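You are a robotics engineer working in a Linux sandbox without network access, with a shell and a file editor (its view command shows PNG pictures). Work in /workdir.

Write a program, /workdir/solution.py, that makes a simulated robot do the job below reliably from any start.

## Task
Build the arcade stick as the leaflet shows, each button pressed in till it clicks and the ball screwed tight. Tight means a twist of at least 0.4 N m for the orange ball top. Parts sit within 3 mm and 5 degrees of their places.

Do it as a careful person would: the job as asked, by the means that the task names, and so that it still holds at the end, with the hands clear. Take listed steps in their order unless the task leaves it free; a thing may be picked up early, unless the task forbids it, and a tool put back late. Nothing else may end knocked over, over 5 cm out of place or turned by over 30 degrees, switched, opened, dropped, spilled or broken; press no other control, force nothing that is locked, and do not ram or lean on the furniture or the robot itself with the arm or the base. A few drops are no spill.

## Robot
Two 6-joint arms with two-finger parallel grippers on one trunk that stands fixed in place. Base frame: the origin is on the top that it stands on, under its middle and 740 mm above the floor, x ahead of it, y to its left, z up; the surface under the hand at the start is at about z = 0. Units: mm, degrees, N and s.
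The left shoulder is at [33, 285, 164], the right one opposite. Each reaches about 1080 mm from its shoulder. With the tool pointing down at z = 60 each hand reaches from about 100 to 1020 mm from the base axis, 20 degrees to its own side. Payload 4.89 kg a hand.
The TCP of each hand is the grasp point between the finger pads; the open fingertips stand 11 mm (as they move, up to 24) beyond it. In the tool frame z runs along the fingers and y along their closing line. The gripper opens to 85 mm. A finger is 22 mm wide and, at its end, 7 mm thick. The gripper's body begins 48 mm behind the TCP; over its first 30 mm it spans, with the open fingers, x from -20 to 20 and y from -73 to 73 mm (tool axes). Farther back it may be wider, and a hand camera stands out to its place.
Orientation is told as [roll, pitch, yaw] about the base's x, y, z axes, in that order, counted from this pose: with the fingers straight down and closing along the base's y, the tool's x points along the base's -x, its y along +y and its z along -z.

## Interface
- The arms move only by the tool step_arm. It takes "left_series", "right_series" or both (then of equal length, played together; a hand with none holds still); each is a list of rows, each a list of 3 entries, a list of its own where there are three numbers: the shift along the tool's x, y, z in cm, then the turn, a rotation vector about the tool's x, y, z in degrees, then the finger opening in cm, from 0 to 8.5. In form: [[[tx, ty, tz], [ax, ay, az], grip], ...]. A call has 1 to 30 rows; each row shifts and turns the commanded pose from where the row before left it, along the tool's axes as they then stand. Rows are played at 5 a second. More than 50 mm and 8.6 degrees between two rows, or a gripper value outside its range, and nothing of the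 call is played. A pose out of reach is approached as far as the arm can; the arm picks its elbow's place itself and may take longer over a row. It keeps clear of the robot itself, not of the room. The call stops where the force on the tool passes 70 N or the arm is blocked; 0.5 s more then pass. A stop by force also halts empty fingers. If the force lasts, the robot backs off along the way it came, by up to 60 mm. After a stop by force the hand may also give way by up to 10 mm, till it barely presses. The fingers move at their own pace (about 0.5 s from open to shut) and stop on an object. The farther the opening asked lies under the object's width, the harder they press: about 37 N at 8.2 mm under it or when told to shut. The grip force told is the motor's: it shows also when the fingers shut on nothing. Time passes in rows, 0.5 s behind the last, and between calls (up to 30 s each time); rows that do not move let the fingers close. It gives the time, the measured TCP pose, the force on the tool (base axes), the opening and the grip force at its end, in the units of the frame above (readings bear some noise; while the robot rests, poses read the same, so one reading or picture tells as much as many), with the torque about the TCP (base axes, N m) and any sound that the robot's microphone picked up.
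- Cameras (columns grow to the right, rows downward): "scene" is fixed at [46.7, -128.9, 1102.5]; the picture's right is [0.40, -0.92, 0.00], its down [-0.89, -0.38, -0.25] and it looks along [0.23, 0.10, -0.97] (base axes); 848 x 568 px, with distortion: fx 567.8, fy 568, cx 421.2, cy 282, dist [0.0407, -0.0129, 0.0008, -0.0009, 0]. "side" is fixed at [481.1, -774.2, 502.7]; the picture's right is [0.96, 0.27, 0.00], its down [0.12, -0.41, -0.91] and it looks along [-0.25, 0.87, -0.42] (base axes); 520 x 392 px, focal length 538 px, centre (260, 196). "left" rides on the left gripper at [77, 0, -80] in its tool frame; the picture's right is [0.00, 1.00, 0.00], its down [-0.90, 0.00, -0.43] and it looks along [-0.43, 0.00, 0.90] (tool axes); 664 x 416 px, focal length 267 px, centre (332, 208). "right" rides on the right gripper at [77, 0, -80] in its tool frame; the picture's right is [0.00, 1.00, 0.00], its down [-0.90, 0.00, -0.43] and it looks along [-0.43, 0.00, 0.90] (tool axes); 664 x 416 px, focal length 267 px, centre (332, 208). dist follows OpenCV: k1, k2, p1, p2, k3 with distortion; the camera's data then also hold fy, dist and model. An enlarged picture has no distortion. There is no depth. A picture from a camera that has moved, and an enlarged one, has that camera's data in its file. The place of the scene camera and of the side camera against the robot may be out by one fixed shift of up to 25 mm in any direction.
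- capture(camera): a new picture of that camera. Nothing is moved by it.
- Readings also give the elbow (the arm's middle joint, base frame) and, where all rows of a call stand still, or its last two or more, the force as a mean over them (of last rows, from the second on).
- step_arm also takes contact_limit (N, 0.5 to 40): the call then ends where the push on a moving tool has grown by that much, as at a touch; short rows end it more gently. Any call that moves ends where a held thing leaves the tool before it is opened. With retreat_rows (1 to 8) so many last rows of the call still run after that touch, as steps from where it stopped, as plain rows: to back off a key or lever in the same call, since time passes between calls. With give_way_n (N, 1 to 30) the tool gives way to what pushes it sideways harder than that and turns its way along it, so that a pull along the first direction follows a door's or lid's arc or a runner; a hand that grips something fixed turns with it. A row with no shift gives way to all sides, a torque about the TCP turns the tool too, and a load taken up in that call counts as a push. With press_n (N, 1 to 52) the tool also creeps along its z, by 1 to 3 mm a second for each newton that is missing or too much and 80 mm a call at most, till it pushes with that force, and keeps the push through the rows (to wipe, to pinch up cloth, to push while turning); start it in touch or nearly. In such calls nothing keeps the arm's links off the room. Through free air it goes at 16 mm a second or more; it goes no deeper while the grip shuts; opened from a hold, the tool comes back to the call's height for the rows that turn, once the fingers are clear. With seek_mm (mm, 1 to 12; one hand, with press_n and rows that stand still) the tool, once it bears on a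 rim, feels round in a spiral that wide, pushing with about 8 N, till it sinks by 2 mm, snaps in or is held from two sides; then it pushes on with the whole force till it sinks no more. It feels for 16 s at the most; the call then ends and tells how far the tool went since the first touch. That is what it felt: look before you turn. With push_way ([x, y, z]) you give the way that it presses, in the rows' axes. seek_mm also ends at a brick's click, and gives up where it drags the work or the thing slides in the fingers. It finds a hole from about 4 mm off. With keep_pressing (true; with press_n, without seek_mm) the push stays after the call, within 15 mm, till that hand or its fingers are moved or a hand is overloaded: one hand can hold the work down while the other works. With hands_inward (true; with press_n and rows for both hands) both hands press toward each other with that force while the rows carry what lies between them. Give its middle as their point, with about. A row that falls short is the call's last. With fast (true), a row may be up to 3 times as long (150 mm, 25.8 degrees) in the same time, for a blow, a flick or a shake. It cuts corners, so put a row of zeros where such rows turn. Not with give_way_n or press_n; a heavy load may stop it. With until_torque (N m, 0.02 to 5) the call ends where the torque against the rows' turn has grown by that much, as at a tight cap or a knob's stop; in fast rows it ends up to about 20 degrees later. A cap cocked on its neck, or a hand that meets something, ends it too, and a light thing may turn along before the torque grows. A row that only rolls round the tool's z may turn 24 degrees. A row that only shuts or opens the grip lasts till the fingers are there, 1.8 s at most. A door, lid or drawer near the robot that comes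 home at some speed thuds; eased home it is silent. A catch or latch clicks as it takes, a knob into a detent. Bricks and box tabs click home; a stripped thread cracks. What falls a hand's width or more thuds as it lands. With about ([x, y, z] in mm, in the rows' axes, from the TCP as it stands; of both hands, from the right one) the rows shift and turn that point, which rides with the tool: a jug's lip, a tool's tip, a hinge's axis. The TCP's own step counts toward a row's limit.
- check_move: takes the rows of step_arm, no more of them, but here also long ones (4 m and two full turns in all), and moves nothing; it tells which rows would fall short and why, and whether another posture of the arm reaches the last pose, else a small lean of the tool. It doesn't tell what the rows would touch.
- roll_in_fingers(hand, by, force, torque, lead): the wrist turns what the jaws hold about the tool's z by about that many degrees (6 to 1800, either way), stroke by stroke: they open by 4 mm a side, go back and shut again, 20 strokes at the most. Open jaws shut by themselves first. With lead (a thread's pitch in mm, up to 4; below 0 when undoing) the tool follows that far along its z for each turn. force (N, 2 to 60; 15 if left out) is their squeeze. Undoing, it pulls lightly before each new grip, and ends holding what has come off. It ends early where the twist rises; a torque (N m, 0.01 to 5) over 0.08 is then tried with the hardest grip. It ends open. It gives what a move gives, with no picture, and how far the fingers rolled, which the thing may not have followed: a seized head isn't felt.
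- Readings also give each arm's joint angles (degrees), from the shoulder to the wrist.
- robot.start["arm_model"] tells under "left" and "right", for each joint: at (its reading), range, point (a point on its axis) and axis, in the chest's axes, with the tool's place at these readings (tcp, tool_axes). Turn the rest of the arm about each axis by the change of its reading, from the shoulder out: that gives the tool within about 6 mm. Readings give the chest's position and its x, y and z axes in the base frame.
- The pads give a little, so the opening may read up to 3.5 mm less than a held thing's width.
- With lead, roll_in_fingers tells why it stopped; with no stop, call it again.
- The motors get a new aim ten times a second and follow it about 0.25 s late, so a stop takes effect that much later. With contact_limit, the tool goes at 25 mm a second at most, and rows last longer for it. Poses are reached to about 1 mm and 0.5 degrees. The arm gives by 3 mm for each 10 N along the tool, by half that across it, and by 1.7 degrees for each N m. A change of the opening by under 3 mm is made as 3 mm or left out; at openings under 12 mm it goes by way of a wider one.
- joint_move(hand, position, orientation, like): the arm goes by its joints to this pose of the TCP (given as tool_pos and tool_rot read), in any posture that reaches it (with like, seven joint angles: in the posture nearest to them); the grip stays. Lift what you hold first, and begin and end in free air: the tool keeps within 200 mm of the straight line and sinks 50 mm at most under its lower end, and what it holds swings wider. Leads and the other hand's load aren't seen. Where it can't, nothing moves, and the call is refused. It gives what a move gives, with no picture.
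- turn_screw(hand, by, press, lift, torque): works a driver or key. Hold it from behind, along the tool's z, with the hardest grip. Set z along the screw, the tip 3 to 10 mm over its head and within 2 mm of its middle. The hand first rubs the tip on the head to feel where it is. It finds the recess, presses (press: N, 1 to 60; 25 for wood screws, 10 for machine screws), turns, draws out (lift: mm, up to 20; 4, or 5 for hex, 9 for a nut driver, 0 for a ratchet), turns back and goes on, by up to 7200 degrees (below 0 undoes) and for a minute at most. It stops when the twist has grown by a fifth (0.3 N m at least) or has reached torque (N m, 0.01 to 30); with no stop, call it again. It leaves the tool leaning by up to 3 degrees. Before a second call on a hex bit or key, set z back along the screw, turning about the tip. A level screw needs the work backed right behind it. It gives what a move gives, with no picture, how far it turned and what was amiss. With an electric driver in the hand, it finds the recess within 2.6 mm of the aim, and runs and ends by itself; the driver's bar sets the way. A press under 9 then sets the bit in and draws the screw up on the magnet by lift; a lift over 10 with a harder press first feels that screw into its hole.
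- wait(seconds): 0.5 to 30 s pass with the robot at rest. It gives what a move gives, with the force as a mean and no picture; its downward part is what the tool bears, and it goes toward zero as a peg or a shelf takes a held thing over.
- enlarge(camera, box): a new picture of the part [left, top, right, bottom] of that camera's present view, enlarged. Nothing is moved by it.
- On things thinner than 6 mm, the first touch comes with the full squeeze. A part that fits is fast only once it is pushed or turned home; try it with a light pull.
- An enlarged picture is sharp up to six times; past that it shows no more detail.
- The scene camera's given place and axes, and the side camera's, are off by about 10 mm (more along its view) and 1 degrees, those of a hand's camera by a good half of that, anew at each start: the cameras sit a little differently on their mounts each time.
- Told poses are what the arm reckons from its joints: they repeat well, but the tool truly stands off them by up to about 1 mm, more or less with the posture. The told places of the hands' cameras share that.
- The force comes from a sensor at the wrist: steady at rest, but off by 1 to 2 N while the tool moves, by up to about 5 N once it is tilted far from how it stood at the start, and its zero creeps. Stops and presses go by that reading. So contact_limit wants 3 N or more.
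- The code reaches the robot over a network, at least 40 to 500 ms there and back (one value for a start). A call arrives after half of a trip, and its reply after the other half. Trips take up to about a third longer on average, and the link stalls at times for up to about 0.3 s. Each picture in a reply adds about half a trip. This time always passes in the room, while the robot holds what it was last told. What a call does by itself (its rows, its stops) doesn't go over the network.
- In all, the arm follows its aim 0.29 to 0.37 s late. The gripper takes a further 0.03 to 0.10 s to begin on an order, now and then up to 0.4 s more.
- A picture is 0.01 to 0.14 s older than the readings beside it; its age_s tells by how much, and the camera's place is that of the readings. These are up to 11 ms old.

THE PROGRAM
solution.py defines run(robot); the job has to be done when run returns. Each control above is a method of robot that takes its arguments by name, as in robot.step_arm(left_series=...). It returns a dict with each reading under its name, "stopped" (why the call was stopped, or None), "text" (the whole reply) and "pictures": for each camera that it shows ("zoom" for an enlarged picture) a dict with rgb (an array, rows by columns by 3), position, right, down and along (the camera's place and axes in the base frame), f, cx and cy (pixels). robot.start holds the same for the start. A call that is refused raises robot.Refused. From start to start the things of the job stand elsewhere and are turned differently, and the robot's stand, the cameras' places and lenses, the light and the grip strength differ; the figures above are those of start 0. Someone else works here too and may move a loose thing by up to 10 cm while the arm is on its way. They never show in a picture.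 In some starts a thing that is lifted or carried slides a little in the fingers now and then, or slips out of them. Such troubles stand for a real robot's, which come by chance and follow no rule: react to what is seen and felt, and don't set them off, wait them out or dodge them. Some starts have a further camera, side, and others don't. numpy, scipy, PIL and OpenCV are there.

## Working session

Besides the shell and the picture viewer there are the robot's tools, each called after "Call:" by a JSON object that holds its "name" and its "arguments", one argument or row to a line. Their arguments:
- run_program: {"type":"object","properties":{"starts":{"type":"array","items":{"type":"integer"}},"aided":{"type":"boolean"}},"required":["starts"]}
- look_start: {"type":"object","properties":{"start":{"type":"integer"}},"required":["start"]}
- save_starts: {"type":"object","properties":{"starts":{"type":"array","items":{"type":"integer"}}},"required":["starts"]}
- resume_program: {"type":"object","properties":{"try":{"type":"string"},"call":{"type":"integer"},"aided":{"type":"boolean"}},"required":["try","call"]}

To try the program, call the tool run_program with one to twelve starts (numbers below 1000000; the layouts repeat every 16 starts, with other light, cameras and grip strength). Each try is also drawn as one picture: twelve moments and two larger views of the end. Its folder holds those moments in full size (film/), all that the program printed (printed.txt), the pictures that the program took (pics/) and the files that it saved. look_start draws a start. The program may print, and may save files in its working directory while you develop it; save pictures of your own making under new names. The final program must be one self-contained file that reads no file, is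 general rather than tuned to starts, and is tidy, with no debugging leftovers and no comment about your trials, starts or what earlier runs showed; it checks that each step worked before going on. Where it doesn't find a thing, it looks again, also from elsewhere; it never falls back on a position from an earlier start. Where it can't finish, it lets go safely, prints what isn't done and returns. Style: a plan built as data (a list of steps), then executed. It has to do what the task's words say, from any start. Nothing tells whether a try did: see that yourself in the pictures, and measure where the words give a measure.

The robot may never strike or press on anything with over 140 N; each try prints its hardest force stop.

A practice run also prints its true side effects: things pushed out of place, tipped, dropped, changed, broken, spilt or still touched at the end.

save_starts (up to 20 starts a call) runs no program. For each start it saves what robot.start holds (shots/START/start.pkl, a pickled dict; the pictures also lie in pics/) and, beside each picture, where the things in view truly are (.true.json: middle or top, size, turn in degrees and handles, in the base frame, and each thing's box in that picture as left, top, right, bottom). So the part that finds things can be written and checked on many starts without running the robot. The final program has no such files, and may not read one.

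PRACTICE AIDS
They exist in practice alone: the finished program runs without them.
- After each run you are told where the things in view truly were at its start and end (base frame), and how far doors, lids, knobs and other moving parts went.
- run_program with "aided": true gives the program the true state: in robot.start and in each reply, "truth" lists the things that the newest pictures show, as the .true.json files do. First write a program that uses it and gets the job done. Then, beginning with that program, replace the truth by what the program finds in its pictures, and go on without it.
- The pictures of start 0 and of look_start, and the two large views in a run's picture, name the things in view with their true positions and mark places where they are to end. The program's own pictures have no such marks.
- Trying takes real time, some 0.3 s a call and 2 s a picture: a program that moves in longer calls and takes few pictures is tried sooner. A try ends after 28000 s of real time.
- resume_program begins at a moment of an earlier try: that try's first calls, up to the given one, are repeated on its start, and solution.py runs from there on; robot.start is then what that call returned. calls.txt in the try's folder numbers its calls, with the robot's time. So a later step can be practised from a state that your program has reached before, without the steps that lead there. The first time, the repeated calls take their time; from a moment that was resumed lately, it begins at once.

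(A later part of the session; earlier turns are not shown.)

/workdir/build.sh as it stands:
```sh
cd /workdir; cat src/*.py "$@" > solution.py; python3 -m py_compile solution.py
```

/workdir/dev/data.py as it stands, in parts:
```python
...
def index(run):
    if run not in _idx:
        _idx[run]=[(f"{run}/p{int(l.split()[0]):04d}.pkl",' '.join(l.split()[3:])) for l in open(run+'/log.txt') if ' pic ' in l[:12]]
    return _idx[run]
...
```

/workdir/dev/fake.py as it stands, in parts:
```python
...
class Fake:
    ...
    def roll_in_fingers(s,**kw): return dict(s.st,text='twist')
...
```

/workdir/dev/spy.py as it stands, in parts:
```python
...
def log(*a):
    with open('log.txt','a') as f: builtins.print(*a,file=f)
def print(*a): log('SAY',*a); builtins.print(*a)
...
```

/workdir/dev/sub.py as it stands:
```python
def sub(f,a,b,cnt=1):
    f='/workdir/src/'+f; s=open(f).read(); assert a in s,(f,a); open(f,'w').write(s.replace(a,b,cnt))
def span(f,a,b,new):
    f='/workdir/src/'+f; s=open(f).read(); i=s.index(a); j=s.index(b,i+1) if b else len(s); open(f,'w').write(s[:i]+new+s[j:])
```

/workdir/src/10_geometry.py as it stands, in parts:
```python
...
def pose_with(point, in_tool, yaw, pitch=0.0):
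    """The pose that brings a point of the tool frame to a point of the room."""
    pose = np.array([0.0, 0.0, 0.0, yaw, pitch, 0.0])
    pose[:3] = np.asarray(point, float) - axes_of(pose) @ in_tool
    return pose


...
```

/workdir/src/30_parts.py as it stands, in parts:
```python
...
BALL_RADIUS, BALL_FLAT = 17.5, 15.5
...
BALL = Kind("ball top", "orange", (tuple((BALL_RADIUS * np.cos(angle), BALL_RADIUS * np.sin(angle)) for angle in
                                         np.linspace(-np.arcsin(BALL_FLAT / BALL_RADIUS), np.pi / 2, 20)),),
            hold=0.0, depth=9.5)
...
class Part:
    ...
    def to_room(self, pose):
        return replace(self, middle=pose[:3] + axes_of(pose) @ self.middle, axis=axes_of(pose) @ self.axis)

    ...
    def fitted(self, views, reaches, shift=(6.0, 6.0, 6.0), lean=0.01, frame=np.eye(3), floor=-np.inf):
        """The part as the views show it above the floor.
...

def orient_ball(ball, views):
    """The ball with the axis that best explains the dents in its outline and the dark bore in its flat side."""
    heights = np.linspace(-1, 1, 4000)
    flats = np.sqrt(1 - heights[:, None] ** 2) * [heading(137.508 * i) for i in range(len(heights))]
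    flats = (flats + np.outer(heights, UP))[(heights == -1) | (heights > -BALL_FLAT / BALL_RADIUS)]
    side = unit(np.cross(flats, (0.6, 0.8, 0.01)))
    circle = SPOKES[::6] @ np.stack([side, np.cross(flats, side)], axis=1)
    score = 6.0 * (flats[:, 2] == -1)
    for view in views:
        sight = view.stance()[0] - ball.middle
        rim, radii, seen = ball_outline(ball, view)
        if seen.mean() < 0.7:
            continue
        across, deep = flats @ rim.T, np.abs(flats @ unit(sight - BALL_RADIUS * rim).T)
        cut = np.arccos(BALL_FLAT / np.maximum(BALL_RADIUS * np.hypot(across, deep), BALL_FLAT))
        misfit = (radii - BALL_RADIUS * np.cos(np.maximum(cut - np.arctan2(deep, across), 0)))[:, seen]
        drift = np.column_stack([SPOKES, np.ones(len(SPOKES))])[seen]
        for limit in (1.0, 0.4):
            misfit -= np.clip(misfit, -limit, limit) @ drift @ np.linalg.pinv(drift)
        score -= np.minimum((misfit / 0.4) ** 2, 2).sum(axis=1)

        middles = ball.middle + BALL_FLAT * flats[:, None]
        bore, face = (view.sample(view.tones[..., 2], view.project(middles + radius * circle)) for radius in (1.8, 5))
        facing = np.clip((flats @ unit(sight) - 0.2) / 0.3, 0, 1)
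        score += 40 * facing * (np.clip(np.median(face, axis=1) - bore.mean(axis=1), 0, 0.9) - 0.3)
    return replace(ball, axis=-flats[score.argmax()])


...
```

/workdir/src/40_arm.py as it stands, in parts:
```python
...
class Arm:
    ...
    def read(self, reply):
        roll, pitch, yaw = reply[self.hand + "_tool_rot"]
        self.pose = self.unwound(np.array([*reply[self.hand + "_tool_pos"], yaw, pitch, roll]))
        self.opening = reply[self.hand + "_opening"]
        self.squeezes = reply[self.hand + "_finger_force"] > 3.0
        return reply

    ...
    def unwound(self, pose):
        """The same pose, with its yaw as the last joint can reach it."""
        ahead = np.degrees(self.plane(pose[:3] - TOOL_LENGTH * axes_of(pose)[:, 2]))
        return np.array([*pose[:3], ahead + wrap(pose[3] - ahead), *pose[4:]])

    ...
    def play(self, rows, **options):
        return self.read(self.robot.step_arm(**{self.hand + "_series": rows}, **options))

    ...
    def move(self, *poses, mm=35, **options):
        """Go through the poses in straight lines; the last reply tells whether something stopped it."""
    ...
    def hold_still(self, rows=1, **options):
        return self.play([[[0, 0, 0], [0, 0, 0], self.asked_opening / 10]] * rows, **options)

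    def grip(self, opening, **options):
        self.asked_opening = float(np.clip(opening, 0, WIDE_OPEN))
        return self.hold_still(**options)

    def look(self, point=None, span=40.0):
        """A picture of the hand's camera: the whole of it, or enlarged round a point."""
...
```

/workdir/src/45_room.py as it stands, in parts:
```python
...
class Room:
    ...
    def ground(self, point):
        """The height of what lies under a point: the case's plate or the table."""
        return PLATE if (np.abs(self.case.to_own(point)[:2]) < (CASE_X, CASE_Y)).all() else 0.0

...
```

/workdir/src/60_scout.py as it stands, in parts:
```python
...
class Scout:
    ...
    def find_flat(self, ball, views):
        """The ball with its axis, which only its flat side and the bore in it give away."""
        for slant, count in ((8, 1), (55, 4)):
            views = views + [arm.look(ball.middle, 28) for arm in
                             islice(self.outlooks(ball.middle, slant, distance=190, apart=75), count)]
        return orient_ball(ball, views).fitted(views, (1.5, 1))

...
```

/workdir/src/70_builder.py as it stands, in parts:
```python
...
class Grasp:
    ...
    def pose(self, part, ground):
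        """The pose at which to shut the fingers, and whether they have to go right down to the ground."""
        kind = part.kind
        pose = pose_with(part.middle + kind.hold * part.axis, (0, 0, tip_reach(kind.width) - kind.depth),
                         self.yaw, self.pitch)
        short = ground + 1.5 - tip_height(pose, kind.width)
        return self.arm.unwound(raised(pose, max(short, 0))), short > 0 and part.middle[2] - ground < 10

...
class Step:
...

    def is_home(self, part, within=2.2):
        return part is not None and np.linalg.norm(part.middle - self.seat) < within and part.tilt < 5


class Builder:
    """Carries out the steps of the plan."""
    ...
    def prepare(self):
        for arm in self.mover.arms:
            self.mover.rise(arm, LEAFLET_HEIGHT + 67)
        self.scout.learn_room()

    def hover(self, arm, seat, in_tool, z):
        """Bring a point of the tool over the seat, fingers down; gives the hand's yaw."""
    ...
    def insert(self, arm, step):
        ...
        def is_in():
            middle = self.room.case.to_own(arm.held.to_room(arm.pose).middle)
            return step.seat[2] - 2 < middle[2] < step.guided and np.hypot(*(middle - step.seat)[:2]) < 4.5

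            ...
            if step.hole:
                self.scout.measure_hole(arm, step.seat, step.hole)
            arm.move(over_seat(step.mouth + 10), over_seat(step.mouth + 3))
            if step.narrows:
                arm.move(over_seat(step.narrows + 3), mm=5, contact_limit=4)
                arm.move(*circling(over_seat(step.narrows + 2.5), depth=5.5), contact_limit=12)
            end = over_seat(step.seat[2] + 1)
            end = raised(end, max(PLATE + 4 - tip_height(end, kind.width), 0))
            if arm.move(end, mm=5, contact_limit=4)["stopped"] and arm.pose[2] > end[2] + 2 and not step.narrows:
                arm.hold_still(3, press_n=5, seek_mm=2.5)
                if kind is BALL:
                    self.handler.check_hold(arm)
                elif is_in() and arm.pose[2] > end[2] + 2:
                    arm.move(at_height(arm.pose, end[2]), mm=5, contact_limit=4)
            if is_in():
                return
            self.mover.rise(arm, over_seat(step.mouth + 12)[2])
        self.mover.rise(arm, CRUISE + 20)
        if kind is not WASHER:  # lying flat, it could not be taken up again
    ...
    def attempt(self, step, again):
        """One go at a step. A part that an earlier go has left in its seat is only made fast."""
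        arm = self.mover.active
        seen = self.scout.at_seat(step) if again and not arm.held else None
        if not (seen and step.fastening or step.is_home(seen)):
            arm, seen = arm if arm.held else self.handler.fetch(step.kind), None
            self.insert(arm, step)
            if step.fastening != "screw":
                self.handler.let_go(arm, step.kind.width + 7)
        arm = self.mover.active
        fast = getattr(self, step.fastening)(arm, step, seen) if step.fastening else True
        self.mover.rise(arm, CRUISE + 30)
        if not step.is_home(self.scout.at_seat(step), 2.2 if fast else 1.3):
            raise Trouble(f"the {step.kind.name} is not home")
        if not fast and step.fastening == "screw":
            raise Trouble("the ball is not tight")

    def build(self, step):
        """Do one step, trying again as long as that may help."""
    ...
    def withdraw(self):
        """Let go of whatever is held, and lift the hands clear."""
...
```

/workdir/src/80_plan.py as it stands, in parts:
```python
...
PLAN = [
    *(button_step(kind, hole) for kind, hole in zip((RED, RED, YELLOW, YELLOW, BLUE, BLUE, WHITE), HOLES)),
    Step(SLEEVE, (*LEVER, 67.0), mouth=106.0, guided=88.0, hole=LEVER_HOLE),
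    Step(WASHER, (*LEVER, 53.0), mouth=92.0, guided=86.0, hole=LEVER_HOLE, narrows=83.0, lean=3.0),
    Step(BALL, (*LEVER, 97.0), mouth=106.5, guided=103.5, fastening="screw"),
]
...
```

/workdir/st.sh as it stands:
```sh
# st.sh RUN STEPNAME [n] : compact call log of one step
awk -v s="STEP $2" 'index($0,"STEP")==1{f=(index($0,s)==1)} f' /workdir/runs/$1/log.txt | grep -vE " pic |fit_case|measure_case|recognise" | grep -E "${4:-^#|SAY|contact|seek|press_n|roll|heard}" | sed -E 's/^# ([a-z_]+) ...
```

```bash
cd /workdir; python3 - <<'E'
exec(open('dev/sub.py').read())
sub('30_parts.py','''def orient_ball(ball, views):
    """The ball with the axis that best explains the dents in its outline and the dark bore in its flat side."""''','''def orient_ball(ball, views, ground):
    """The ball with the axis that best explains its height, the dents in its outline and the bore in its flat side."""''')
sub('30_parts.py','''    score = 6.0 * (flats[:, 2] == -1)
''','''    score = np.clip(20 * (ground + BALL_RADIUS - 0.55 - ball.middle[2]), -10, 25) * (flats[:, 2] == -1)
''')
sub('60_scout.py','''        return orient_ball(ball, views).fitted(views, (1.5, 1))''','''        ball = ball.fitted(views, (1.5, 1))
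        return orient_ball(ball, views, self.room.ground(ball.middle)).fitted(views, (1.5, 1))''')
sub('70_builder.py','''            if arm.move(end, mm=5, contact_limit=4)["stopped"] and arm.pose[2] > end[2] + 2 and not step.narrows:
                arm.hold_still(3, press_n=5, seek_mm=2.5)
''','''            caught = arm.move(end, mm=5, contact_limit=4)["stopped"] and arm.pose[2] > end[2] + 2
            if caught and not step.narrows and not (kind is BALL and is_in()):
                arm.hold_still(3, press_n=5, seek_mm=2.5)
''')
sub('70_builder.py','''    def is_home(self, part, within=2.2):
        return part is not None and np.linalg.norm(part.middle - self.seat) < within and part.tilt < 5
''','''    def is_home(self, part, proud=2.0):
        return (part is not None and np.linalg.norm(part.middle - self.seat) < 2.4 and part.tilt < 5
                and part.middle[2] < self.seat[2] + proud)
''')
sub('70_builder.py','2.2 if fast else 1.3','2.0 if fast else 0.7')
E
cat > dev/exp_meas.py <<'E'

def _run(robot):
    b=Builder(robot); b.prepare(); m=b.mover
    def tr(n):
        m.active.look(); return [x['yaw'] for x in robot.seen if n in x['name']]
    for step in PLAN[9:]: b.build(step)
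    arm=m.active; step=PLAN[9]; print([x for x in robot.seen if 'ball' in x['name']])
    arm.grip(49); yaw=b.hover(arm,step.seat,np.zeros(3),165); arm.move(arm.unwound(pose_with(b.room.case.to_room(step.seat),(0,0,13.5),yaw)),mm=8,contact_limit=5); arm.grip(0)
    for way in (1,-1):
      out=[]
      for k in range(10):
        r0=arm.play([[[0,0,0],[0,0,way*1.0],0]]*2); r=arm.read(robot.wait(seconds=0.5)); out.append('%.0f T%.2f/%.2f F%.0f ball%s case%s'%(arm.pose[3],r0[arm.hand+'_wrist_torque'][2],r[arm.hand+'_wrist_torque'][2],r[arm.hand+'_finger_force'],tr('ball'),tr('case')))
      print(way,'; '.join(out))
      arm.grip(49); arm.grip(0)
    arm.grip(49); b.withdraw()
E
./build.sh dev/spy.py dev/exp_meas.py
```

```text
(no output)
```

Call:
{"name": "run_program", "arguments": {
  "starts": [16,12],
  "aided": true
}}

```text
start 16: the program ran to its end; ended at 336 s after 194 calls; force stops 0; side effects: none; picture: runs/027_start16/film.png
truly, at the start (base frame, mm): lever sleeve middle [427.0, 174.0, 15.0], turned 111.0 degrees; dust washer middle [297.0, 354.0, 23.0], turned -88.0 degrees; small white button middle [97.0, 116.0, 15.0], turned -126.0 degrees; orange ball top middle [233.0, 444.0, 17.0], turned -169.0 degrees; red arcade button middle [258.0, -115.0, 15.0], turned -64.0 degrees; red arcade button middle [267.0, -196.0, 15.0], turned -107.0 degrees; yellow arcade button middle [381.0, -230.0, 15.0], turned 19.0 degrees; yellow arcade button middle [197.0, -86.0, 15.0], turned 170.0 degrees; blue arcade button middle [425.0, -115.0, 15.0], turned -49.0 degrees; blue arcade button middle [86.0, -138.0, 15.0], turned -104.0 degrees; arcade stick leaflet middle [592.0, 25.0, 133.0], turned -84.0 degrees; arcade stick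 case middle [300.0, 85.0, 46.0], turned -90.0 degrees; brass nut middle [375.0, -290.0, 6.0], turned -90.0 degrees; brass nut middle [375.0, -345.0, 6.0], turned -90.0 degrees; peg board middle [297.0, 354.0, 13.0], turned -88.0 degrees; keypad leaflet middle [604.0, -510.0, 133.0], turned -90.0 degrees
truly, at the end (base frame, mm): lever sleeve middle [427.0, 174.0, 15.0], turned 111.0 degrees; dust washer middle [297.0, 354.0, 23.0], turned -88.0 degrees; small white button middle [97.0, 116.0, 15.0], turned -126.0 degrees; orange ball top middle [296.0, 167.0, 98.0], turned 163.0 degrees; red arcade button middle [258.0, -115.0, 15.0], turned -64.0 degrees; red arcade button middle [267.0, -196.0, 15.0], turned -107.0 degrees; yellow arcade button middle [381.0, -230.0, 15.0], turned 19.0 degrees; yellow arcade button middle [197.0, -86.0, 15.0], turned 170.0 degrees; blue arcade button middle [425.0, -115.0, 15.0], turned -49.0 degrees; blue arcade button middle [86.0, -138.0, 15.0], turned -104.0 degrees; arcade stick case middle [300.0, 85.0, 46.0], turned -90.0 degrees; peg board middle [297.0, 354.0, 13.0], turned -88.0 degrees; arcade stick leaflet middle [592.0, 25.0, 133.0], turned -84.0 degrees
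[{'name': 'orange ball top', 'centre': [296.0, 167.0, 98.0], 'size': [35.0, 35.0, 33.0], 'yaw': 155.0, 'tilt': 0, 'foot_top_z': [82.0, 115.0]}]
1 -1 T0.54/0.46 F32 ball[154.0] case[-90.0]; -3 T0.49/0.41 F33 ball[154.0] case[-90.0]; -5 T0.45/0.43 F32 ball[154.0] case[-90.0]; -7 T0.44/0.44 F32 ball[154.0] case[-90.0]; -9 T0.41/0.41 F31 ball[154.0] case[-90.0]; -11 T0.60/0.45 F31 ball[154.0] case[-90.0]; -13 T0.62/0.62 F31 ball[153.0] case[-90.0]; -15 T0.67/0.64 F30 ball[151.0] case[-90.0]; -16 T0.67/0.63 F31 ball[150.0] case[-90.0]; -19 T0.67/0.64 F31 ball[148.0] case[-90.0]
-1 -18 T-0.49/-0.40 F32 ball[149.0] case[-90.0]; -17 T-0.62/-0.60 F32 ball[149.0] case[-90.0]; -15 T-0.67/-0.62 F32 ball[150.0] case[-90.0]; -13 T-0.65/-0.59 F33 ball[152.0] case[-90.0]; -11 T-0.62/-0.61 F32 ball[154.0] case[-90.0]; -8 T-0.56/-0.52 F32 ball[156.0] case[-90.0]; -7 T-0.52/-0.36 F33 ball[158.0] case[-90.0]; -4 T-0.45/-0.34 F33 ball[159.0] case[-90.0]; -2 T-0.41/-0.28 F33 ball[161.0] case[-90.0]; -0 T-0.32/-0.21 F33 ball[163.0] case[-90.0]

start 12: the program ran to its end; ended at 395 s after 235 calls; force stops 0; side effects: none; picture: runs/027_start12/film.png
truly, at the start (base frame, mm): lever sleeve middle [429.0, 183.0, 15.0], turned 86.0 degrees; dust washer middle [325.0, 316.0, 23.0], turned -94.0 degrees; small white button middle [161.0, 260.0, 15.0], turned 24.0 degrees; orange ball top middle [295.0, 437.0, 17.0], turned 65.0 degrees; red arcade button middle [7.0, -103.0, 15.0], turned -6.0 degrees; red arcade button middle [297.0, -193.0, 15.0], turned 77.0 degrees; yellow arcade button middle [248.0, -111.0, 15.0], turned 143.0 degrees; yellow arcade button middle [445.0, -15.0, 15.0], turned -22.0 degrees; blue arcade button middle [116.0, -184.0, 15.0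], turned -154.0 degrees; blue arcade button middle [427.0, 123.0, 15.0], turned 27.0 degrees; arcade stick leaflet middle [595.0, 5.0, 133.0], turned -88.0 degrees; brass nut middle [375.0, -290.0, 6.0], turned -90.0 degrees; brass nut middle [375.0, -345.0, 6.0], turned -90.0 degrees; key switch middle [292.0, -265.0, 13.0], turned -90.0 degrees; key switch middle [292.0, -305.0, 13.0], turned -90.0 degrees; keypad leaflet middle [604.0, -510.0, 133.0], turned -90.0 degrees
truly, at the end (base frame, mm): lever sleeve middle [429.0, 183.0, 15.0], turned 86.0 degrees; dust washer middle [325.0, 316.0, 23.0], turned -94.0 degrees; small white button middle [161.0, 260.0, 15.0], turned 24.0 degrees; orange ball top middle [294.0, 167.0, 98.0], turned 13.0 degrees; red arcade button middle [7.0, -103.0, 15.0], turned -6.0 degrees; red arcade button middle [297.0, -193.0, 15.0], turned 77.0 degrees; yellow arcade button middle [248.0, -111.0, 15.0], turned 143.0 degrees; yellow arcade button middle [445.0, -15.0, 15.0], turned -22.0 degrees; blue arcade button middle [116.0, -184.0, 15.0], turned -154.0 degrees; blue arcade button middle [427.0, 123.0, 15.0], turned 27.0 degrees; arcade stick case middle [299.0, 85.0, 46.0], turned -90.0 degrees; peg board middle [325.0, 316.0, 13.0], turned -94.0 degrees; arcade stick leaflet middle [595.0, 5.0, 133.0], turned -88.0 degrees
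[{'name': 'orange ball top', 'centre': [295.0, 167.0, 98.0], 'size': [35.0, 35.0, 33.0], 'yaw': 12.0, 'tilt': 0, 'foot_top_z': [82.0, 115.0]}]
1 -0 T0.46/0.39 F40 ball[12.0] case[-90.0]; -2 T0.60/0.59 F39 ball[12.0] case[-90.0]; -4 T0.66/0.55 F39 ball[11.0] case[-90.0]; -6 T0.66/0.64 F39 ball[9.0] case[-90.0]; -8 T0.68/0.66 F39 ball[7.0] case[-90.0]; -10 T0.74/0.72 F39 ball[6.0] case[-90.0]; -11 T0.86/0.79 F39 ball[6.0] case[-90.0]; -14 T0.87/0.88 F40 ball[6.0] case[-90.0]; -16 T0.83/0.81 F40 ball[6.0] case[-90.0]; -18 T0.81/0.80 F40 ball[6.0] case[-90.0]
-1 -18 T-0.59/-0.58 F40 ball[7.0] case[-90.0]; -16 T-0.54/-0.53 F39 ball[7.0] case[-90.0]; -14 T-0.49/-0.49 F38 ball[7.0] case[-90.0]; -12 T-0.43/-0.38 F38 ball[7.0] case[-90.0]; -10 T-0.45/-0.40 F37 ball[7.0] case[-90.0]; -8 T-0.64/-0.65 F38 ball[7.0] case[-90.0]; -6 T-0.66/-0.53 F37 ball[8.0] case[-90.0]; -4 T-0.66/-0.62 F38 ball[9.0] case[-90.0]; -2 T-0.63/-0.57 F37 ball[11.0] case[-90.0]; -0 T-0.64/-0.56 F38 ball[13.0] case[-90.0]
```

```bash
cd /workdir; grep -h " roll " runs/026_start16/log.txt | cut -c1-300; tail -75 runs/026_start16/log.txt | grep -E "step|wait" | head -12 | cut -c1-150; sed -i 's/PLAN\[9:\]/PLAN[7:]/' dev/exp_meas.py; ./build.sh dev/spy.py dev/exp_meas.py
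```

```text
  509 l roll  by=1080 force=15 torque=0.55 lead=1.0 t 782.1 [296.0, 167.3, 111.8] [-0.1, 0.0, 180.0] F [-0.1, 0.4, 1.3] Tz 0.0 op 48.8 0.0 fingers rolled: 1080.0 strokes: 7
  510 l roll  by=1080 force=15 torque=0.55 lead=1.0 t 828.4 [295.8, 167.1, 110.6] [1.0, 0.6, -38.3] F [-0.4, 0.4, 1.3] Tz -0.01 op 48.8 0.0 fingers rolled: 379.0 strokes: 5 stopped: the twist at the wrist rose to the torque asked for
  535 r wait  seconds=0.5 t 854.3 [117.6, -121.1, 688.2] [0.1, -0.1, 10.0] F [0.1, 0.6, 0.8] Tz -0.01 op 85.1 0.1
  538 l step 1 t 855.9 [295.6, 167.5, 110.6] [0.2, -0.2, -2.4] F [0.8, -2.1, 1.5] Tz 0.14 op 34.0 32.3
  539 r wait  seconds=0.5 t 857.1 [117.6, -121.1, 688.2] [0.1, -0.1, 10.0] F [-0.1, 0.5, 0.7] Tz -0.01 op 85.1 0.0
  542 l step 1 t 858.7 [295.5, 167.5, 110.5] [0.4, -0.2, -3.1] F [0.6, -1.3, 0.3] Tz 0.11 op 34.0 32.0
  543 r wait  seconds=0.5 t 859.9 [117.6, -121.1, 688.2] [0.1, -0.1, 10.0] F [0.2, 0.5, 0.6] Tz -0.01 op 85.1 0.0
  546 l step 1 t 861.5 [295.6, 167.6, 110.3] [0.2, 0.0, -3.6] F [0.4, -0.6, 0.7] Tz 0.04 op 34.0 32.0
  547 r wait  seconds=0.5 t 862.7 [117.6, -121.1, 688.2] [0.1, -0.1, 10.0] F [0.2, 0.6, 0.8] Tz -0.01 op 85.1 0.1
  550 l step 1 t 864.4 [295.4, 167.6, 110.1] [0.1, -0.2, -4.3] F [-0.5, 0.4, 1.8] Tz 0.18 op 34.0 31.6
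  551 r wait  seconds=0.5 t 865.5 [117.6, -121.1, 688.2] [0.1, -0.1, 10.0] F [0.0, 0.7, 0.8] Tz -0.01 op 85.1 0.1
  554 l step 1 t 867.6 [295.3, 167.5, 110.0] [0.3, -0.2, -5.2] F [-1.2, 2.2, 0.7] Tz 0.14 op 34.0 31.2
  555 r wait  seconds=0.5 t 868.8 [117.6, -121.1, 688.2] [0.1, -0.1, 10.0] F [0.2, 0.4, 0.8] Tz -0.01 op 85.1 0.1
  558 l step 1 t 871.4 [295.2, 167.5, 110.0] [0.5, -0.2, -5.6] F [0.5, 0.2, 0.8] Tz 0.0 op 49.2 0.1
```

Call:
{"name": "run_program", "arguments": {
  "starts": [16,6],
  "aided": true
}}

```text
start 16: the program ran to its end; ended at 449 s after 275 calls; force stops 0; side effects: none; picture: runs/028_start16/film.png
truly, at the start (base frame, mm): lever sleeve middle [427.0, 174.0, 15.0], turned 111.0 degrees; dust washer middle [297.0, 354.0, 23.0], turned -88.0 degrees; small white button middle [97.0, 116.0, 15.0], turned -126.0 degrees; orange ball top middle [233.0, 444.0, 17.0], turned -169.0 degrees; red arcade button middle [258.0, -115.0, 15.0], turned -64.0 degrees; red arcade button middle [267.0, -196.0, 15.0], turned -107.0 degrees; yellow arcade button middle [381.0, -230.0, 15.0], turned 19.0 degrees; yellow arcade button middle [197.0, -86.0, 15.0], turned 170.0 degrees; blue arcade button middle [425.0, -115.0, 15.0], turned -49.0 degrees; blue arcade button middle [86.0, -138.0, 15.0], turned -104.0 degrees; arcade stick leaflet middle [592.0, 25.0, 133.0], turned -84.0 degrees; arcade stick case middle [300.0, 85.0, 46.0], turned -90.0 degrees; brass nut middle [375.0, -290.0, 6.0], turned -90.0 degrees; brass nut middle [375.0, -345.0, 6.0], turned -90.0 degrees; peg board middle [297.0, 354.0, 13.0], turned -88.0 degrees; keypad leaflet middle [604.0, -510.0, 133.0], turned -90.0 degrees
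truly, at the end (base frame, mm): lever sleeve middle [294.0, 166.0, 67.0], turned 120.0 degrees; dust washer middle [294.0, 166.0, 53.0], turned -106.0 degrees; small white button middle [97.0, 116.0, 15.0], turned -126.0 degrees; orange ball top middle [294.0, 166.0, 98.0], turned 103.0 degrees; red arcade button middle [258.0, -115.0, 15.0], turned -64.0 degrees; red arcade button middle [267.0, -196.0, 15.0], turned -107.0 degrees; yellow arcade button middle [381.0, -230.0, 15.0], turned 19.0 degrees; yellow arcade button middle [197.0, -86.0, 15.0], turned 170.0 degrees; blue arcade button middle [425.0, -115.0, 15.0], turned -49.0 degrees; blue arcade button middle [86.0, -138.0, 15.0], turned -104.0 degrees; arcade stick case middle [299.0, 84.0, 46.0], turned -90.0 degrees; peg board middle [297.0, 354.0, 13.0], turned -88.0 degrees; arcade stick leaflet middle [592.0, 25.0, 133.0], turned -84.0 degrees
[{'name': 'orange ball top', 'centre': [295.0, 167.0, 98.0], 'size': [35.0, 35.0, 33.0], 'yaw': 99.0, 'tilt': 0, 'foot_top_z': [82.0, 115.0]}]
1 -1 T0.41/0.26 F32 ball[99.0] case[-90.0]; -3 T0.45/0.30 F33 ball[99.0] case[-90.0]; -5 T0.43/0.27 F33 ball[98.0] case[-90.0]; -7 T0.52/0.32 F33 ball[98.0] case[-90.0]; -9 T0.61/0.25 F33 ball[97.0] case[-90.0]; -11 T0.69/0.49 F33 ball[96.0] case[-90.0]; -13 T0.72/0.40 F33 ball[95.0] case[-90.0]; -15 T0.76/0.41 F33 ball[94.0] case[-90.0]; -16 T0.72/0.32 F33 ball[93.0] case[-90.0]; -19 T0.71/0.51 F33 ball[92.0] case[-90.0]
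-1 -18 T-0.45/-0.10 F33 ball[93.0] case[-90.0]; -16 T-0.38/-0.20 F32 ball[93.0] case[-90.0]; -14 T-0.36/-0.14 F32 ball[94.0] case[-90.0]; -12 T-0.19/-0.03 F32 ball[95.0] case[-90.0]; -10 T-0.47/-0.17 F32 ball[96.0] case[-90.0]; -8 T-0.55/-0.25 F32 ball[97.0] case[-90.0]; -6 T-0.59/-0.20 F32 ball[98.0] case[-90.0]; -4 T-0.60/-0.30 F31 ball[99.0] case[-90.0]; -2 T-0.56/-0.23 F32 ball[101.0] case[-90.0]; 0 T-0.59/-0.25 F32 ball[103.0] case[-90.0]

start 6: the program ran to its end; ended at 455 s after 280 calls; force stops 0; side effects: none; picture: runs/028_start6/film.png
truly, at the start (base frame, mm): lever sleeve middle [102.0, 38.0, 15.0], turned -81.0 degrees; dust washer middle [175.0, 210.0, 23.0], turned -87.0 degrees; small white button middle [75.0, -140.0, 15.0], turned 128.0 degrees; orange ball top middle [314.0, 298.0, 17.0], turned -129.0 degrees; red arcade button middle [194.0, -304.0, 15.0], turned 123.0 degrees; red arcade button middle [370.0, -291.0, 15.0], turned -122.0 degrees; yellow arcade button middle [388.0, -106.0, 15.0], turned -87.0 degrees; yellow arcade button middle [414.0, 0.0, 15.0], turned -139.0 degrees; blue arcade button middle [398.0, -177.0, 15.0], turned 38.0 degrees; blue arcade button middle [261.0, -226.0, 15.0], turned 64.0 degrees; keypad leaflet middle [554.0, -610.0, 133.0], turned -90.0 degrees; switch plate middle [363.0, -610.0, 17.0], turned -90.0 degrees; arcade stick leaflet middle [563.0, -23.0, 133.0], turned -89.0 degrees; brass nut middle [325.0, -445.0, 6.0], turned -90.0 degrees; board rest middle [325.0, -610.0, 7.0], turned -90.0 degrees; arcade stick case middle [250.0, -15.0, 46.0], turned -90.0 degrees
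truly, at the end (base frame, mm): lever sleeve middle [244.0, 67.0, 67.0], turned 61.0 degrees; dust washer middle [245.0, 67.0, 53.0], turned -86.0 degrees; small white button middle [75.0, -140.0, 15.0], turned 128.0 degrees; orange ball top middle [245.0, 67.0, 98.0], turned -167.0 degrees; red arcade button middle [194.0, -304.0, 15.0], turned 123.0 degrees; red arcade button middle [370.0, -291.0, 15.0], turned -122.0 degrees; yellow arcade button middle [388.0, -106.0, 15.0], turned -87.0 degrees; yellow arcade button middle [414.0, 0.0, 15.0], turned -139.0 degrees; blue arcade button middle [398.0, -177.0, 15.0], turned 38.0 degrees; blue arcade button middle [261.0, -226.0, 15.0], turned 64.0 degrees; arcade stick case middle [249.0, -15.0, 46.0], turned -90.0 degrees; peg board middle [175.0, 210.0, 13.0], turned -87.0 degrees; arcade stick leaflet middle [563.0, -23.0, 133.0], turned -89.0 degrees
[{'name': 'orange ball top', 'centre': [245.0, 67.0, 98.0], 'size': [35.0, 35.0, 33.0], 'yaw': -175.0, 'tilt': 0, 'foot_top_z': [82.0, 115.0]}]
1 -2 T0.47/0.25 F36 ball[-175.0] case[-90.0]; -4 T0.38/0.23 F36 ball[-176.0] case[-90.0]; -6 T0.37/0.14 F36 ball[-176.0] case[-90.0]; -8 T0.41/0.10 F35 ball[-177.0] case[-90.0]; -10 T0.40/0.28 F35 ball[-177.0] case[-90.0]; -12 T0.49/0.29 F34 ball[-178.0] case[-90.0]; -14 T0.57/0.33 F34 ball[-179.0] case[-90.0]; -16 T0.61/0.35 F34 ball[-180.0] case[-90.0]; -18 T0.68/0.37 F35 ball[179.0] case[-90.0]; -20 T0.73/0.42 F35 ball[177.0] case[-90.0]
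-1 -19 T-0.41/-0.17 F36 ball[178.0] case[-90.0]; -17 T-0.40/-0.11 F36 ball[179.0] case[-90.0]; -15 T-0.44/-0.19 F37 ball[-180.0] case[-90.0]; -13 T-0.40/-0.21 F36 ball[-179.0] case[-90.0]; -11 T-0.45/-0.18 F36 ball[-177.0] case[-90.0]; -9 T-0.53/-0.22 F36 ball[-175.0] case[-90.0]; -7 T-0.46/-0.13 F36 ball[-173.0] case[-90.0]; -5 T-0.42/-0.13 F37 ball[-171.0] case[-90.0]; -3 T-0.29/-0.15 F36 ball[-169.0] case[-90.0]; -1 T-0.24/-0.05 F36 ball[-167.0] case[-90.0]
```

```bash
cd /workdir; grep -h "heard" runs/02[678]*/log.txt | grep -v snap | head -3; for d in runs/02[45]*; do echo -n "$(basename $d | cut -c10-): $(grep -E 'step.*op (0|1)\.[0-9] ' $d/log.txt | awk '{for(i=1;i<=NF;i++) if($i=="op") print $2 int($(i+2))}' | sort | awk '{k=substr($0,1,1); if(!(k in s)){s[k]=1; printf "%s ",$0}}') $(grep -o 'rolled: [0-9]*' $d/log.txt | awk '{s+=$2} END{print s}'); "; done; cat > dev/exp_meas.py <<'E'

def _run(robot):
    b=Builder(robot); b.prepare(); m=b.mover
    def tr(n):
        m.active.look(); return [x['yaw'] for x in robot.seen if n in x['name']]
    for step in PLAN[7:]: b.build(step)
    arm=m.active; step=PLAN[9]; print(tr('ball'))
    arm.grip(49); yaw=b.hover(arm,step.seat,np.zeros(3),165); arm.move(arm.unwound(pose_with(b.room.case.to_room(step.seat),(0,0,13.5),yaw)),mm=8,contact_limit=5)
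    for t,by in ((0.55,30),(0.65,30),(0.65,30),(0.75,30),(1.0,30),(1.5,200)):
        r=arm.read(robot.roll_in_fingers(hand=arm.hand,by=by,force=15,torque=t,lead=1.0)); print(t,r['text'][r['text'].index('fingers rolled'):].replace('\n',' ')[:200],tr('ball'),tr('case'))
    arm.grip(49); b.withdraw()
E
./build.sh dev/spy.py dev/exp_meas.py
```

```text
12: l28 r27  1467; 2: r20  1460; 4: r24  1460; 5: l28 r28  1456; 6: l26 r24  1458; 7: r23  1461; 8: l20 r21  1485; 9: l18 r18  1477; 16: r21  1471; 17: l28 r26  1459; 19: l24 r20  1459; 26: l23 r22  1460; 27: l31 r29  1461; 29: r21  1459; 30: l29 r28  1461; 31: r18  1455; 
```

Call:
{"name": "run_program", "arguments": {
  "starts": [6,29],
  "aided": true
}}

```text
start 6: the program ran to its end; ended at 484 s after 214 calls; force stops 0; side effects: none; picture: runs/029_start6/film.png
truly, at the start (base frame, mm): lever sleeve middle [102.0, 38.0, 15.0], turned -81.0 degrees; dust washer middle [175.0, 210.0, 23.0], turned -87.0 degrees; small white button middle [75.0, -140.0, 15.0], turned 128.0 degrees; orange ball top middle [314.0, 298.0, 17.0], turned -129.0 degrees; red arcade button middle [194.0, -304.0, 15.0], turned 123.0 degrees; red arcade button middle [370.0, -291.0, 15.0], turned -122.0 degrees; yellow arcade button middle [388.0, -106.0, 15.0], turned -87.0 degrees; yellow arcade button middle [414.0, 0.0, 15.0], turned -139.0 degrees; blue arcade button middle [398.0, -177.0, 15.0], turned 38.0 degrees; blue arcade button middle [261.0, -226.0, 15.0], turned 64.0 degrees; keypad leaflet middle [554.0, -610.0, 133.0], turned -90.0 degrees; switch plate middle [363.0, -610.0, 17.0], turned -90.0 degrees; arcade stick leaflet middle [563.0, -23.0, 133.0], turned -89.0 degrees; brass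 nut middle [325.0, -445.0, 6.0], turned -90.0 degrees; board rest middle [325.0, -610.0, 7.0], turned -90.0 degrees; arcade stick case middle [250.0, -15.0, 46.0], turned -90.0 degrees
truly, at the end (base frame, mm): lever sleeve middle [244.0, 67.0, 67.0], turned 56.0 degrees; dust washer middle [245.0, 67.0, 53.0], turned -87.0 degrees; small white button middle [75.0, -140.0, 15.0], turned 128.0 degrees; orange ball top middle [244.0, 67.0, 98.0], turned 163.0 degrees; red arcade button middle [194.0, -304.0, 15.0], turned 123.0 degrees; red arcade button middle [370.0, -291.0, 15.0], turned -122.0 degrees; yellow arcade button middle [388.0, -106.0, 15.0], turned -87.0 degrees; yellow arcade button middle [414.0, 0.0, 15.0], turned -139.0 degrees; blue arcade button middle [398.0, -177.0, 15.0], turned 38.0 degrees; blue arcade button middle [261.0, -226.0, 15.0], turned 64.0 degrees; arcade stick case middle [249.0, -15.0, 46.0], turned -89.0 degrees; peg board middle [175.0, 210.0, 13.0], turned -87.0 degrees; arcade stick leaflet middle [563.0, -23.0, 133.0], turned -89.0 degrees
[-177.0]
0.55 fingers rolled: 0.0 strokes: 2 stopped: the twist at the wrist rose to the torque asked for [-180.0] [-90.0]
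0.65 fingers rolled: 0.0 strokes: 2 stopped: the twist at the wrist rose to the torque asked for [175.0] [-90.0]
0.65 fingers rolled: 0.0 strokes: 2 stopped: the twist at the wrist rose to the torque asked for [174.0] [-90.0]
0.75 fingers rolled: 30.0 strokes: 2 [172.0] [-90.0]
1.0 fingers rolled: 30.0 strokes: 1 [170.0] [-90.0]
1.5 fingers rolled: 200.0 strokes: 4 [163.0] [-89.0]

start 29: the program ran to its end; ended at 416 s after 224 calls; force stops 0; side effects: none; picture: runs/029_start29/film.png
truly, at the start (base frame, mm): lever sleeve middle [129.0, 170.0, 15.0], turned -96.0 degrees; dust washer middle [249.0, 250.0, 23.0], turned -110.0 degrees; small white button middle [414.0, 192.0, 15.0], turned 25.0 degrees; orange ball top middle [372.0, 259.0, 17.0], turned 18.0 degrees; red arcade button middle [402.0, -183.0, 15.0], turned -39.0 degrees; red arcade button middle [422.0, 39.0, 15.0], turned -175.0 degrees; yellow arcade button middle [232.0, -168.0, 15.0], turned 20.0 degrees; yellow arcade button middle [93.0, -155.0, 15.0], turned 167.0 degrees; blue arcade button middle [418.0, -40.0, 15.0], turned 18.0 degrees; blue arcade button middle [88.0, -19.0, 15.0], turned -15.0 degrees; arcade stick leaflet middle [570.0, 17.0, 133.0], turned -90.0 degrees; peg board middle [249.0, 250.0, 13.0], turned -110.0 degrees; keypad leaflet middle [554.0, -560.0, 133.0], turned -90.0 degrees; brass nut middle [325.0, -340.0, 6.0], turned -90.0 degrees; arcade stick case middle [250.0, 35.0, 46.0], turned -90.0 degrees; brass nut middle [325.0, -395.0, 6.0], turned -90.0 degrees
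truly, at the end (base frame, mm): lever sleeve middle [244.0, 117.0, 67.0], turned -96.0 degrees; dust washer middle [243.0, 117.0, 53.0], turned -58.0 degrees; small white button middle [414.0, 192.0, 15.0], turned 25.0 degrees; orange ball top middle [244.0, 117.0, 98.0], turned -56.0 degrees; red arcade button middle [402.0, -183.0, 15.0], turned -39.0 degrees; red arcade button middle [422.0, 39.0, 15.0], turned -175.0 degrees; yellow arcade button middle [232.0, -168.0, 15.0], turned 20.0 degrees; yellow arcade button middle [93.0, -155.0, 15.0], turned 167.0 degrees; blue arcade button middle [418.0, -40.0, 15.0], turned 18.0 degrees; blue arcade button middle [88.0, -19.0, 15.0], turned -15.0 degrees; arcade stick case middle [249.0, 35.0, 46.0], turned -90.0 degrees; peg board middle [249.0, 250.0, 13.0], turned -110.0 degrees; arcade stick leaflet middle [570.0, 17.0, 133.0], turned -90.0 degrees
washer: the right arm was stopped on its way
washer: the washer slipped out of the fingers
[-26.0]
0.55 fingers rolled: 0.0 strokes: 2 stopped: the twist at the wrist rose to the torque asked for [-23.0] [-90.0]
0.65 fingers rolled: 0.0 strokes: 2 stopped: the twist at the wrist rose to the torque asked for [-32.0] [-90.0]
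0.65 fingers rolled: 0.0 strokes: 2 stopped: the twist at the wrist rose to the torque asked for [-36.0] [-90.0]
0.75 fingers rolled: 0.0 strokes: 2 stopped: the twist at the wrist rose to the torque asked for [-43.0] [-90.0]
1.0 fingers rolled: 30.0 strokes: 1 [-45.0] [-90.0]
1.5 fingers rolled: 200.0 strokes: 2 [-56.0] [-90.0]
```

```bash
cd /workdir; ./st.sh 029_start29 washer 60 '^#|SAY|step.*(cl=|contact|left the|heard)|op 3[0-9]' | grep -v "^inspect $" | head -48
```

```text
inspect <washer [248.4 249.8  23.4] ax[  0   0 100] fit1.00> 
  85 r step 2 cl=8 [248.7,249.8,70.2] [-0.1,-0.3,-29.8] F [0.4,-0.5,0.8] op 52.1 0.1
approach <right yaw-30 p0 turn0> 
  88 r step 4 cl=5 [247.6,249.7,35.1] [0.2,0.2,-29.8] F [0.6,0.1,0.8] op 52.1 0.1
  89 r step 1 [247.6,249.7,35.5] [0.0,-0.1,-29.8] F [0.1,-0.5,0.7] op 37.3 18.7
  90 r step 4 [248.4,249.6,155.3] [-0.3,0.1,-29.8] F [0.4,-0.2,0.1] op 37.3 18.9
pick <right yaw-30 p0 turn0> <washer [-0.2  0.  12.1] ax[   0    0 -100] fit1.00>
  92 r step 6 [246.1,117.8,154.5] [0.1,-0.3,0.1] F [0.2,-0.4,0.1] op 34.0 0.2 : the held thing left the tool
SAY washer: the right arm was stopped on its way
  94 r step 3 [246.2,117.8,154.4] [0.1,-0.3,0.1] F [-0.2,-0.4,-0.2] op 34.0 0.0
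SAY washer: the washer slipped out of the fingers
  96 r step 3 [217.5,116.4,172.2] [-0.2,0.1,0.1] F [0.6,-0.6,0.5] op 34.0 0.0
at_seat <washer [-5.2 81.5 53.5] ax[ -1   0 100] fit0.90> 
at_seat <washer [-5.2 81.8 53. ] ax[  0  -1 100] fit0.93> 
build 
```

```bash
cd /workdir; cat > /tmp/t23.py <<'E'
import re,glob,numpy as np,collections
cnt=collections.Counter()
for r in sorted(glob.glob('/workdir/runs/01[4-9]*')+glob.glob('/workdir/runs/02*')):
    last=None; out=[]
    for l in open(r+'/log.txt'):
        m=re.match(r'# (pick|check_hold) .*<([a-z ]+) \[([^\]]*)\] ax\[([^\]]*)\] fit([0-9.]+)>\s*$',l)
        if m:
            p=np.array(m[3].split(),float); ax=np.array(m[4].split(),float)
            if m[1]=='pick': cnt[m[2].split()[-1]]+=1; n=0
            else:
                n+=1
                if np.linalg.norm(p-last[0])>1.7 or np.linalg.norm(ax-last[1])>8: out.append('%s#%d %s z%.0f%s'%(m[2][:4],n,np.round(p-last[0],1),p[2],'' if np.linalg.norm(ax-last[1])<8 else ax))
            last=(p,ax)
        if 'left the tool' in l: out.append('LOST')
    if out: print(r[14:],*out)
print(cnt)
E
python3 /tmp/t23.py | cut -c1-260
```

```text
014_start0 red #1 [0.  1.7 0.5] z20 blue#3 [ 0.  -0.2  3.2] z24
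014_start9 red #1 [-2.  -1.   1.1] z21 yell#1 [ 0.  -1.9  0. ] z21 yell#1 [ 0.  -1.7  0.4] z21 whit#1 [ 0.1 -0.9 -3.5] z18 whit#2 [-2.1 -0.4  4.4] z22 slee#3 [ 0.  -0.3 11.2] z33 wash#3 [ 0.   1.1 -4.8] z11 ball#2 [ 5.2 -0.7 -9.3] z5 ball#3 [ 1.8  0.2 -3.3] z2
015_start9 ball#1 [0.  0.6 2.6] z16
016_start1 red #1 [ 0.  -1.6  1.2] z21 red #1 [-1.4 -1.5  1. ] z21 yell#1 [ 0.  -1.   2.4] z23 blue#2 [ 0.  -0.2 -2.6] z17 LOST ball#1 [-1.6 -0.9  1.1] z15
016_start11 yell#3 [ 0.   0.5 -1.7] z19 slee#3 [ 0.  -0.3 11.8] z33 slee#4 [-1.3  0.1 -8.8] z24
016_start12 red #1 [0.  1.5 1.4] z21 yell#1 [0.  1.8 0. ] z20 blue#1 [ 0.   1.8 -0.4] z20 whit#2 [-1.2  1.1  0.8] z22 slee#3 [ 0.  -0.1 12.2] z33 slee#4 [ -0.6  -0.2 -10.2] z22 wash#1 [-0.1  1.4 -2. ] z15[-60. -12. -79.] wash#1 [ 2.3  0.6 -1.6] z15 LOST
016_start14 yell#1 [-2.2 -0.8  1.1] z21
016_start15 blue#2 [ 0.   0.6 -2.5] z18
016_start3 blue#1 [0.  0.9 8.9] z29 whit#1 [0.  1.  3.9] z25 wash#3 [-0.5  0.5 -0.7] z15[  -9.   -1. -100.] ball#1 [-1.4  1.   0.4] z14
017_start12 LOST
017_start2 wash#6 [ 0.6 -0.8 -2. ] z14[-32. -12. -94.]
020_start12 LOST
021_start12 LOST LOST
023_start1 LOST
023_start12 LOST LOST wash#1 [ 0.  -0.  -1.9] z10 wash#3 [ 3.5 -0.1 -3. ] z7[ 83.  17. -53.]
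024_start2 yell#2 [-1.5 -0.1  1.5] z22[  -9.    0. -100.]
024_start6 blue#2 [ 0.  -0.3 -1.7] z18
025_start16 red #1 [-1.3 -0.2  1.5] z22 blue#1 [ 0.  -0.3  4.8] z25 whit#1 [ 0.  -0.1  2. ] z23 LOST
025_start26 LOST
025_start27 blue#1 [-1.3  0.   1.6] z22 whit#1 [-1.2  0.   1.3] z22
025_start30 yell#1 [-0.1  0.   6.6] z27
025_start31 ball#1 [-1.7  0.  -3.5] z11
026_start16 ball#1 [ 0.   0.1 -3.8] z10
027_start12 ball#1 [-1.4 -0.3  1.3] z15
029_start29 LOST
Counter({'button': 173, 'top': 50, 'washer': 44, 'sleeve': 38})
```

```bash
cd /workdir; for r in 016_start1 025_start26 016_start12; do echo "== $r"; grep -B7 -A2 "left the tool" runs/$r/log.txt | grep -vE " pic |fit_|measure" | cut -c1-165; done
```

```text
== 016_start1
# check_hold right -> None <washer [ 0.  -1.5 16.3] ax[   0    1 -100] fit1.00>
  445 r step 1 t 635.7 [297.4, 67.4, 110.9] [-0.1, 0.0, 0.2] F [-0.6, -0.1, 0.5] Tz 0.02 op 37.6 20.2
  446 r step 7 contact_limit=4 t 637.8 [297.8, 68.1, 95.1] [0.0, 0.0, 0.3] F [-0.2, 0.1, 0.5] Tz -0.01 op 36.8 17.0 LIMIT
  448 r step 2 contact_limit=4 t 642.1 [297.8, 67.4, 78.9] [0.0, -0.1, 0.2] F [-0.5, 0.4, 0.8] Tz 0.02 op 33.6 0.3
SAY washer: the washer slipped out of the fingers
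== 025_start26
  429 r step 2 t 441.4 [295.0, 66.9, 106.7] [-0.2, 0.0, 0.2] F [0.1, 0.2, -0.3] Tz 0.03 op 36.4 18.0
  430 r step 2 contact_limit=4 t 442.5 [294.2, 67.7, 97.4] [-0.2, -0.1, 0.2] F [-0.1, -0.2, 0.2] Tz 0.04 op 36.4 18.1
  431 r step 30 contact_limit=12 t 449.2 [293.2, 66.1, 95.1] [0.3, 0.0, -0.3] F [0.0, 0.4, -0.6] Tz 0.02 op 36.4 18.1
  432 r step 30 contact_limit=12 t 455.9 [293.5, 68.8, 93.9] [0.3, -0.1, -0.3] F [0.3, 0.1, -0.6] Tz 0.02 op 36.4 18.5
  433 r step 30 contact_limit=12 t 462.5 [295.9, 67.7, 92.3] [0.3, 0.0, -0.3] F [-0.2, 0.2, -0.6] Tz 0.0 op 36.4 17.9
  435 r step 3 contact_limit=4 t 468.4 [294.7, 67.2, 78.7] [0.3, 0.2, 0.1] F [0.0, 0.0, 0.3] Tz 0.03 op 34.0 0.1
# insert right washer(-4.0, 82.0, 53.0) -> None 
== 016_start12
  723 r step 3 contact_limit=8 t 914.0 [105.6, 156.8, 58.8] [0.1, 0.2, -59.9] F [-0.2, -0.2, 0.4] Tz -0.02 op 52.1 0.0
# approach <washer [105.5 156.2   1.1] ax[  0   0 100] fit0.92> -> <right yaw-60 p0 turn0> 
  725 r step 1 t 915.3 [106.3, 155.6, 49.4] [-0.1, -0.5, -59.9] F [-0.1, -0.2, 0.3] Tz 0.0 op 52.1 0.0
  726 r step 4 contact_limit=5 t 917.6 [106.2, 156.2, 20.9] [0.1, 0.2, -59.9] F [-0.1, -0.6, 1.9] Tz 0.01 op 52.1 0.3 LIMIT
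  727 r step 1 t 918.6 [106.4, 156.0, 23.0] [0.1, 0.2, -59.9] F [-0.2, -1.1, 1.3] Tz -0.02 op 52.1 0.0
  728 r step 1 t 920.0 [106.7, 156.5, 25.8] [0.3, 0.3, -59.9] F [1.0, -0.2, 4.8] Tz -0.02 op 31.3 3.6
# pick <washer [105.5 156.2   1.1] ax[  0   0 100] fit0.92> -> <right yaw-60 p0 turn0> <washer [-0.3  0.  24.7] ax[   1    1 -100] fit0.84>
  731 r step 11 t 924.4 [295.1, 168.4, 154.6] [-0.1, 0.0, 0.1] F [-0.8, -1.2, 0.1] Tz 0.0 op 34.4 0.0
```

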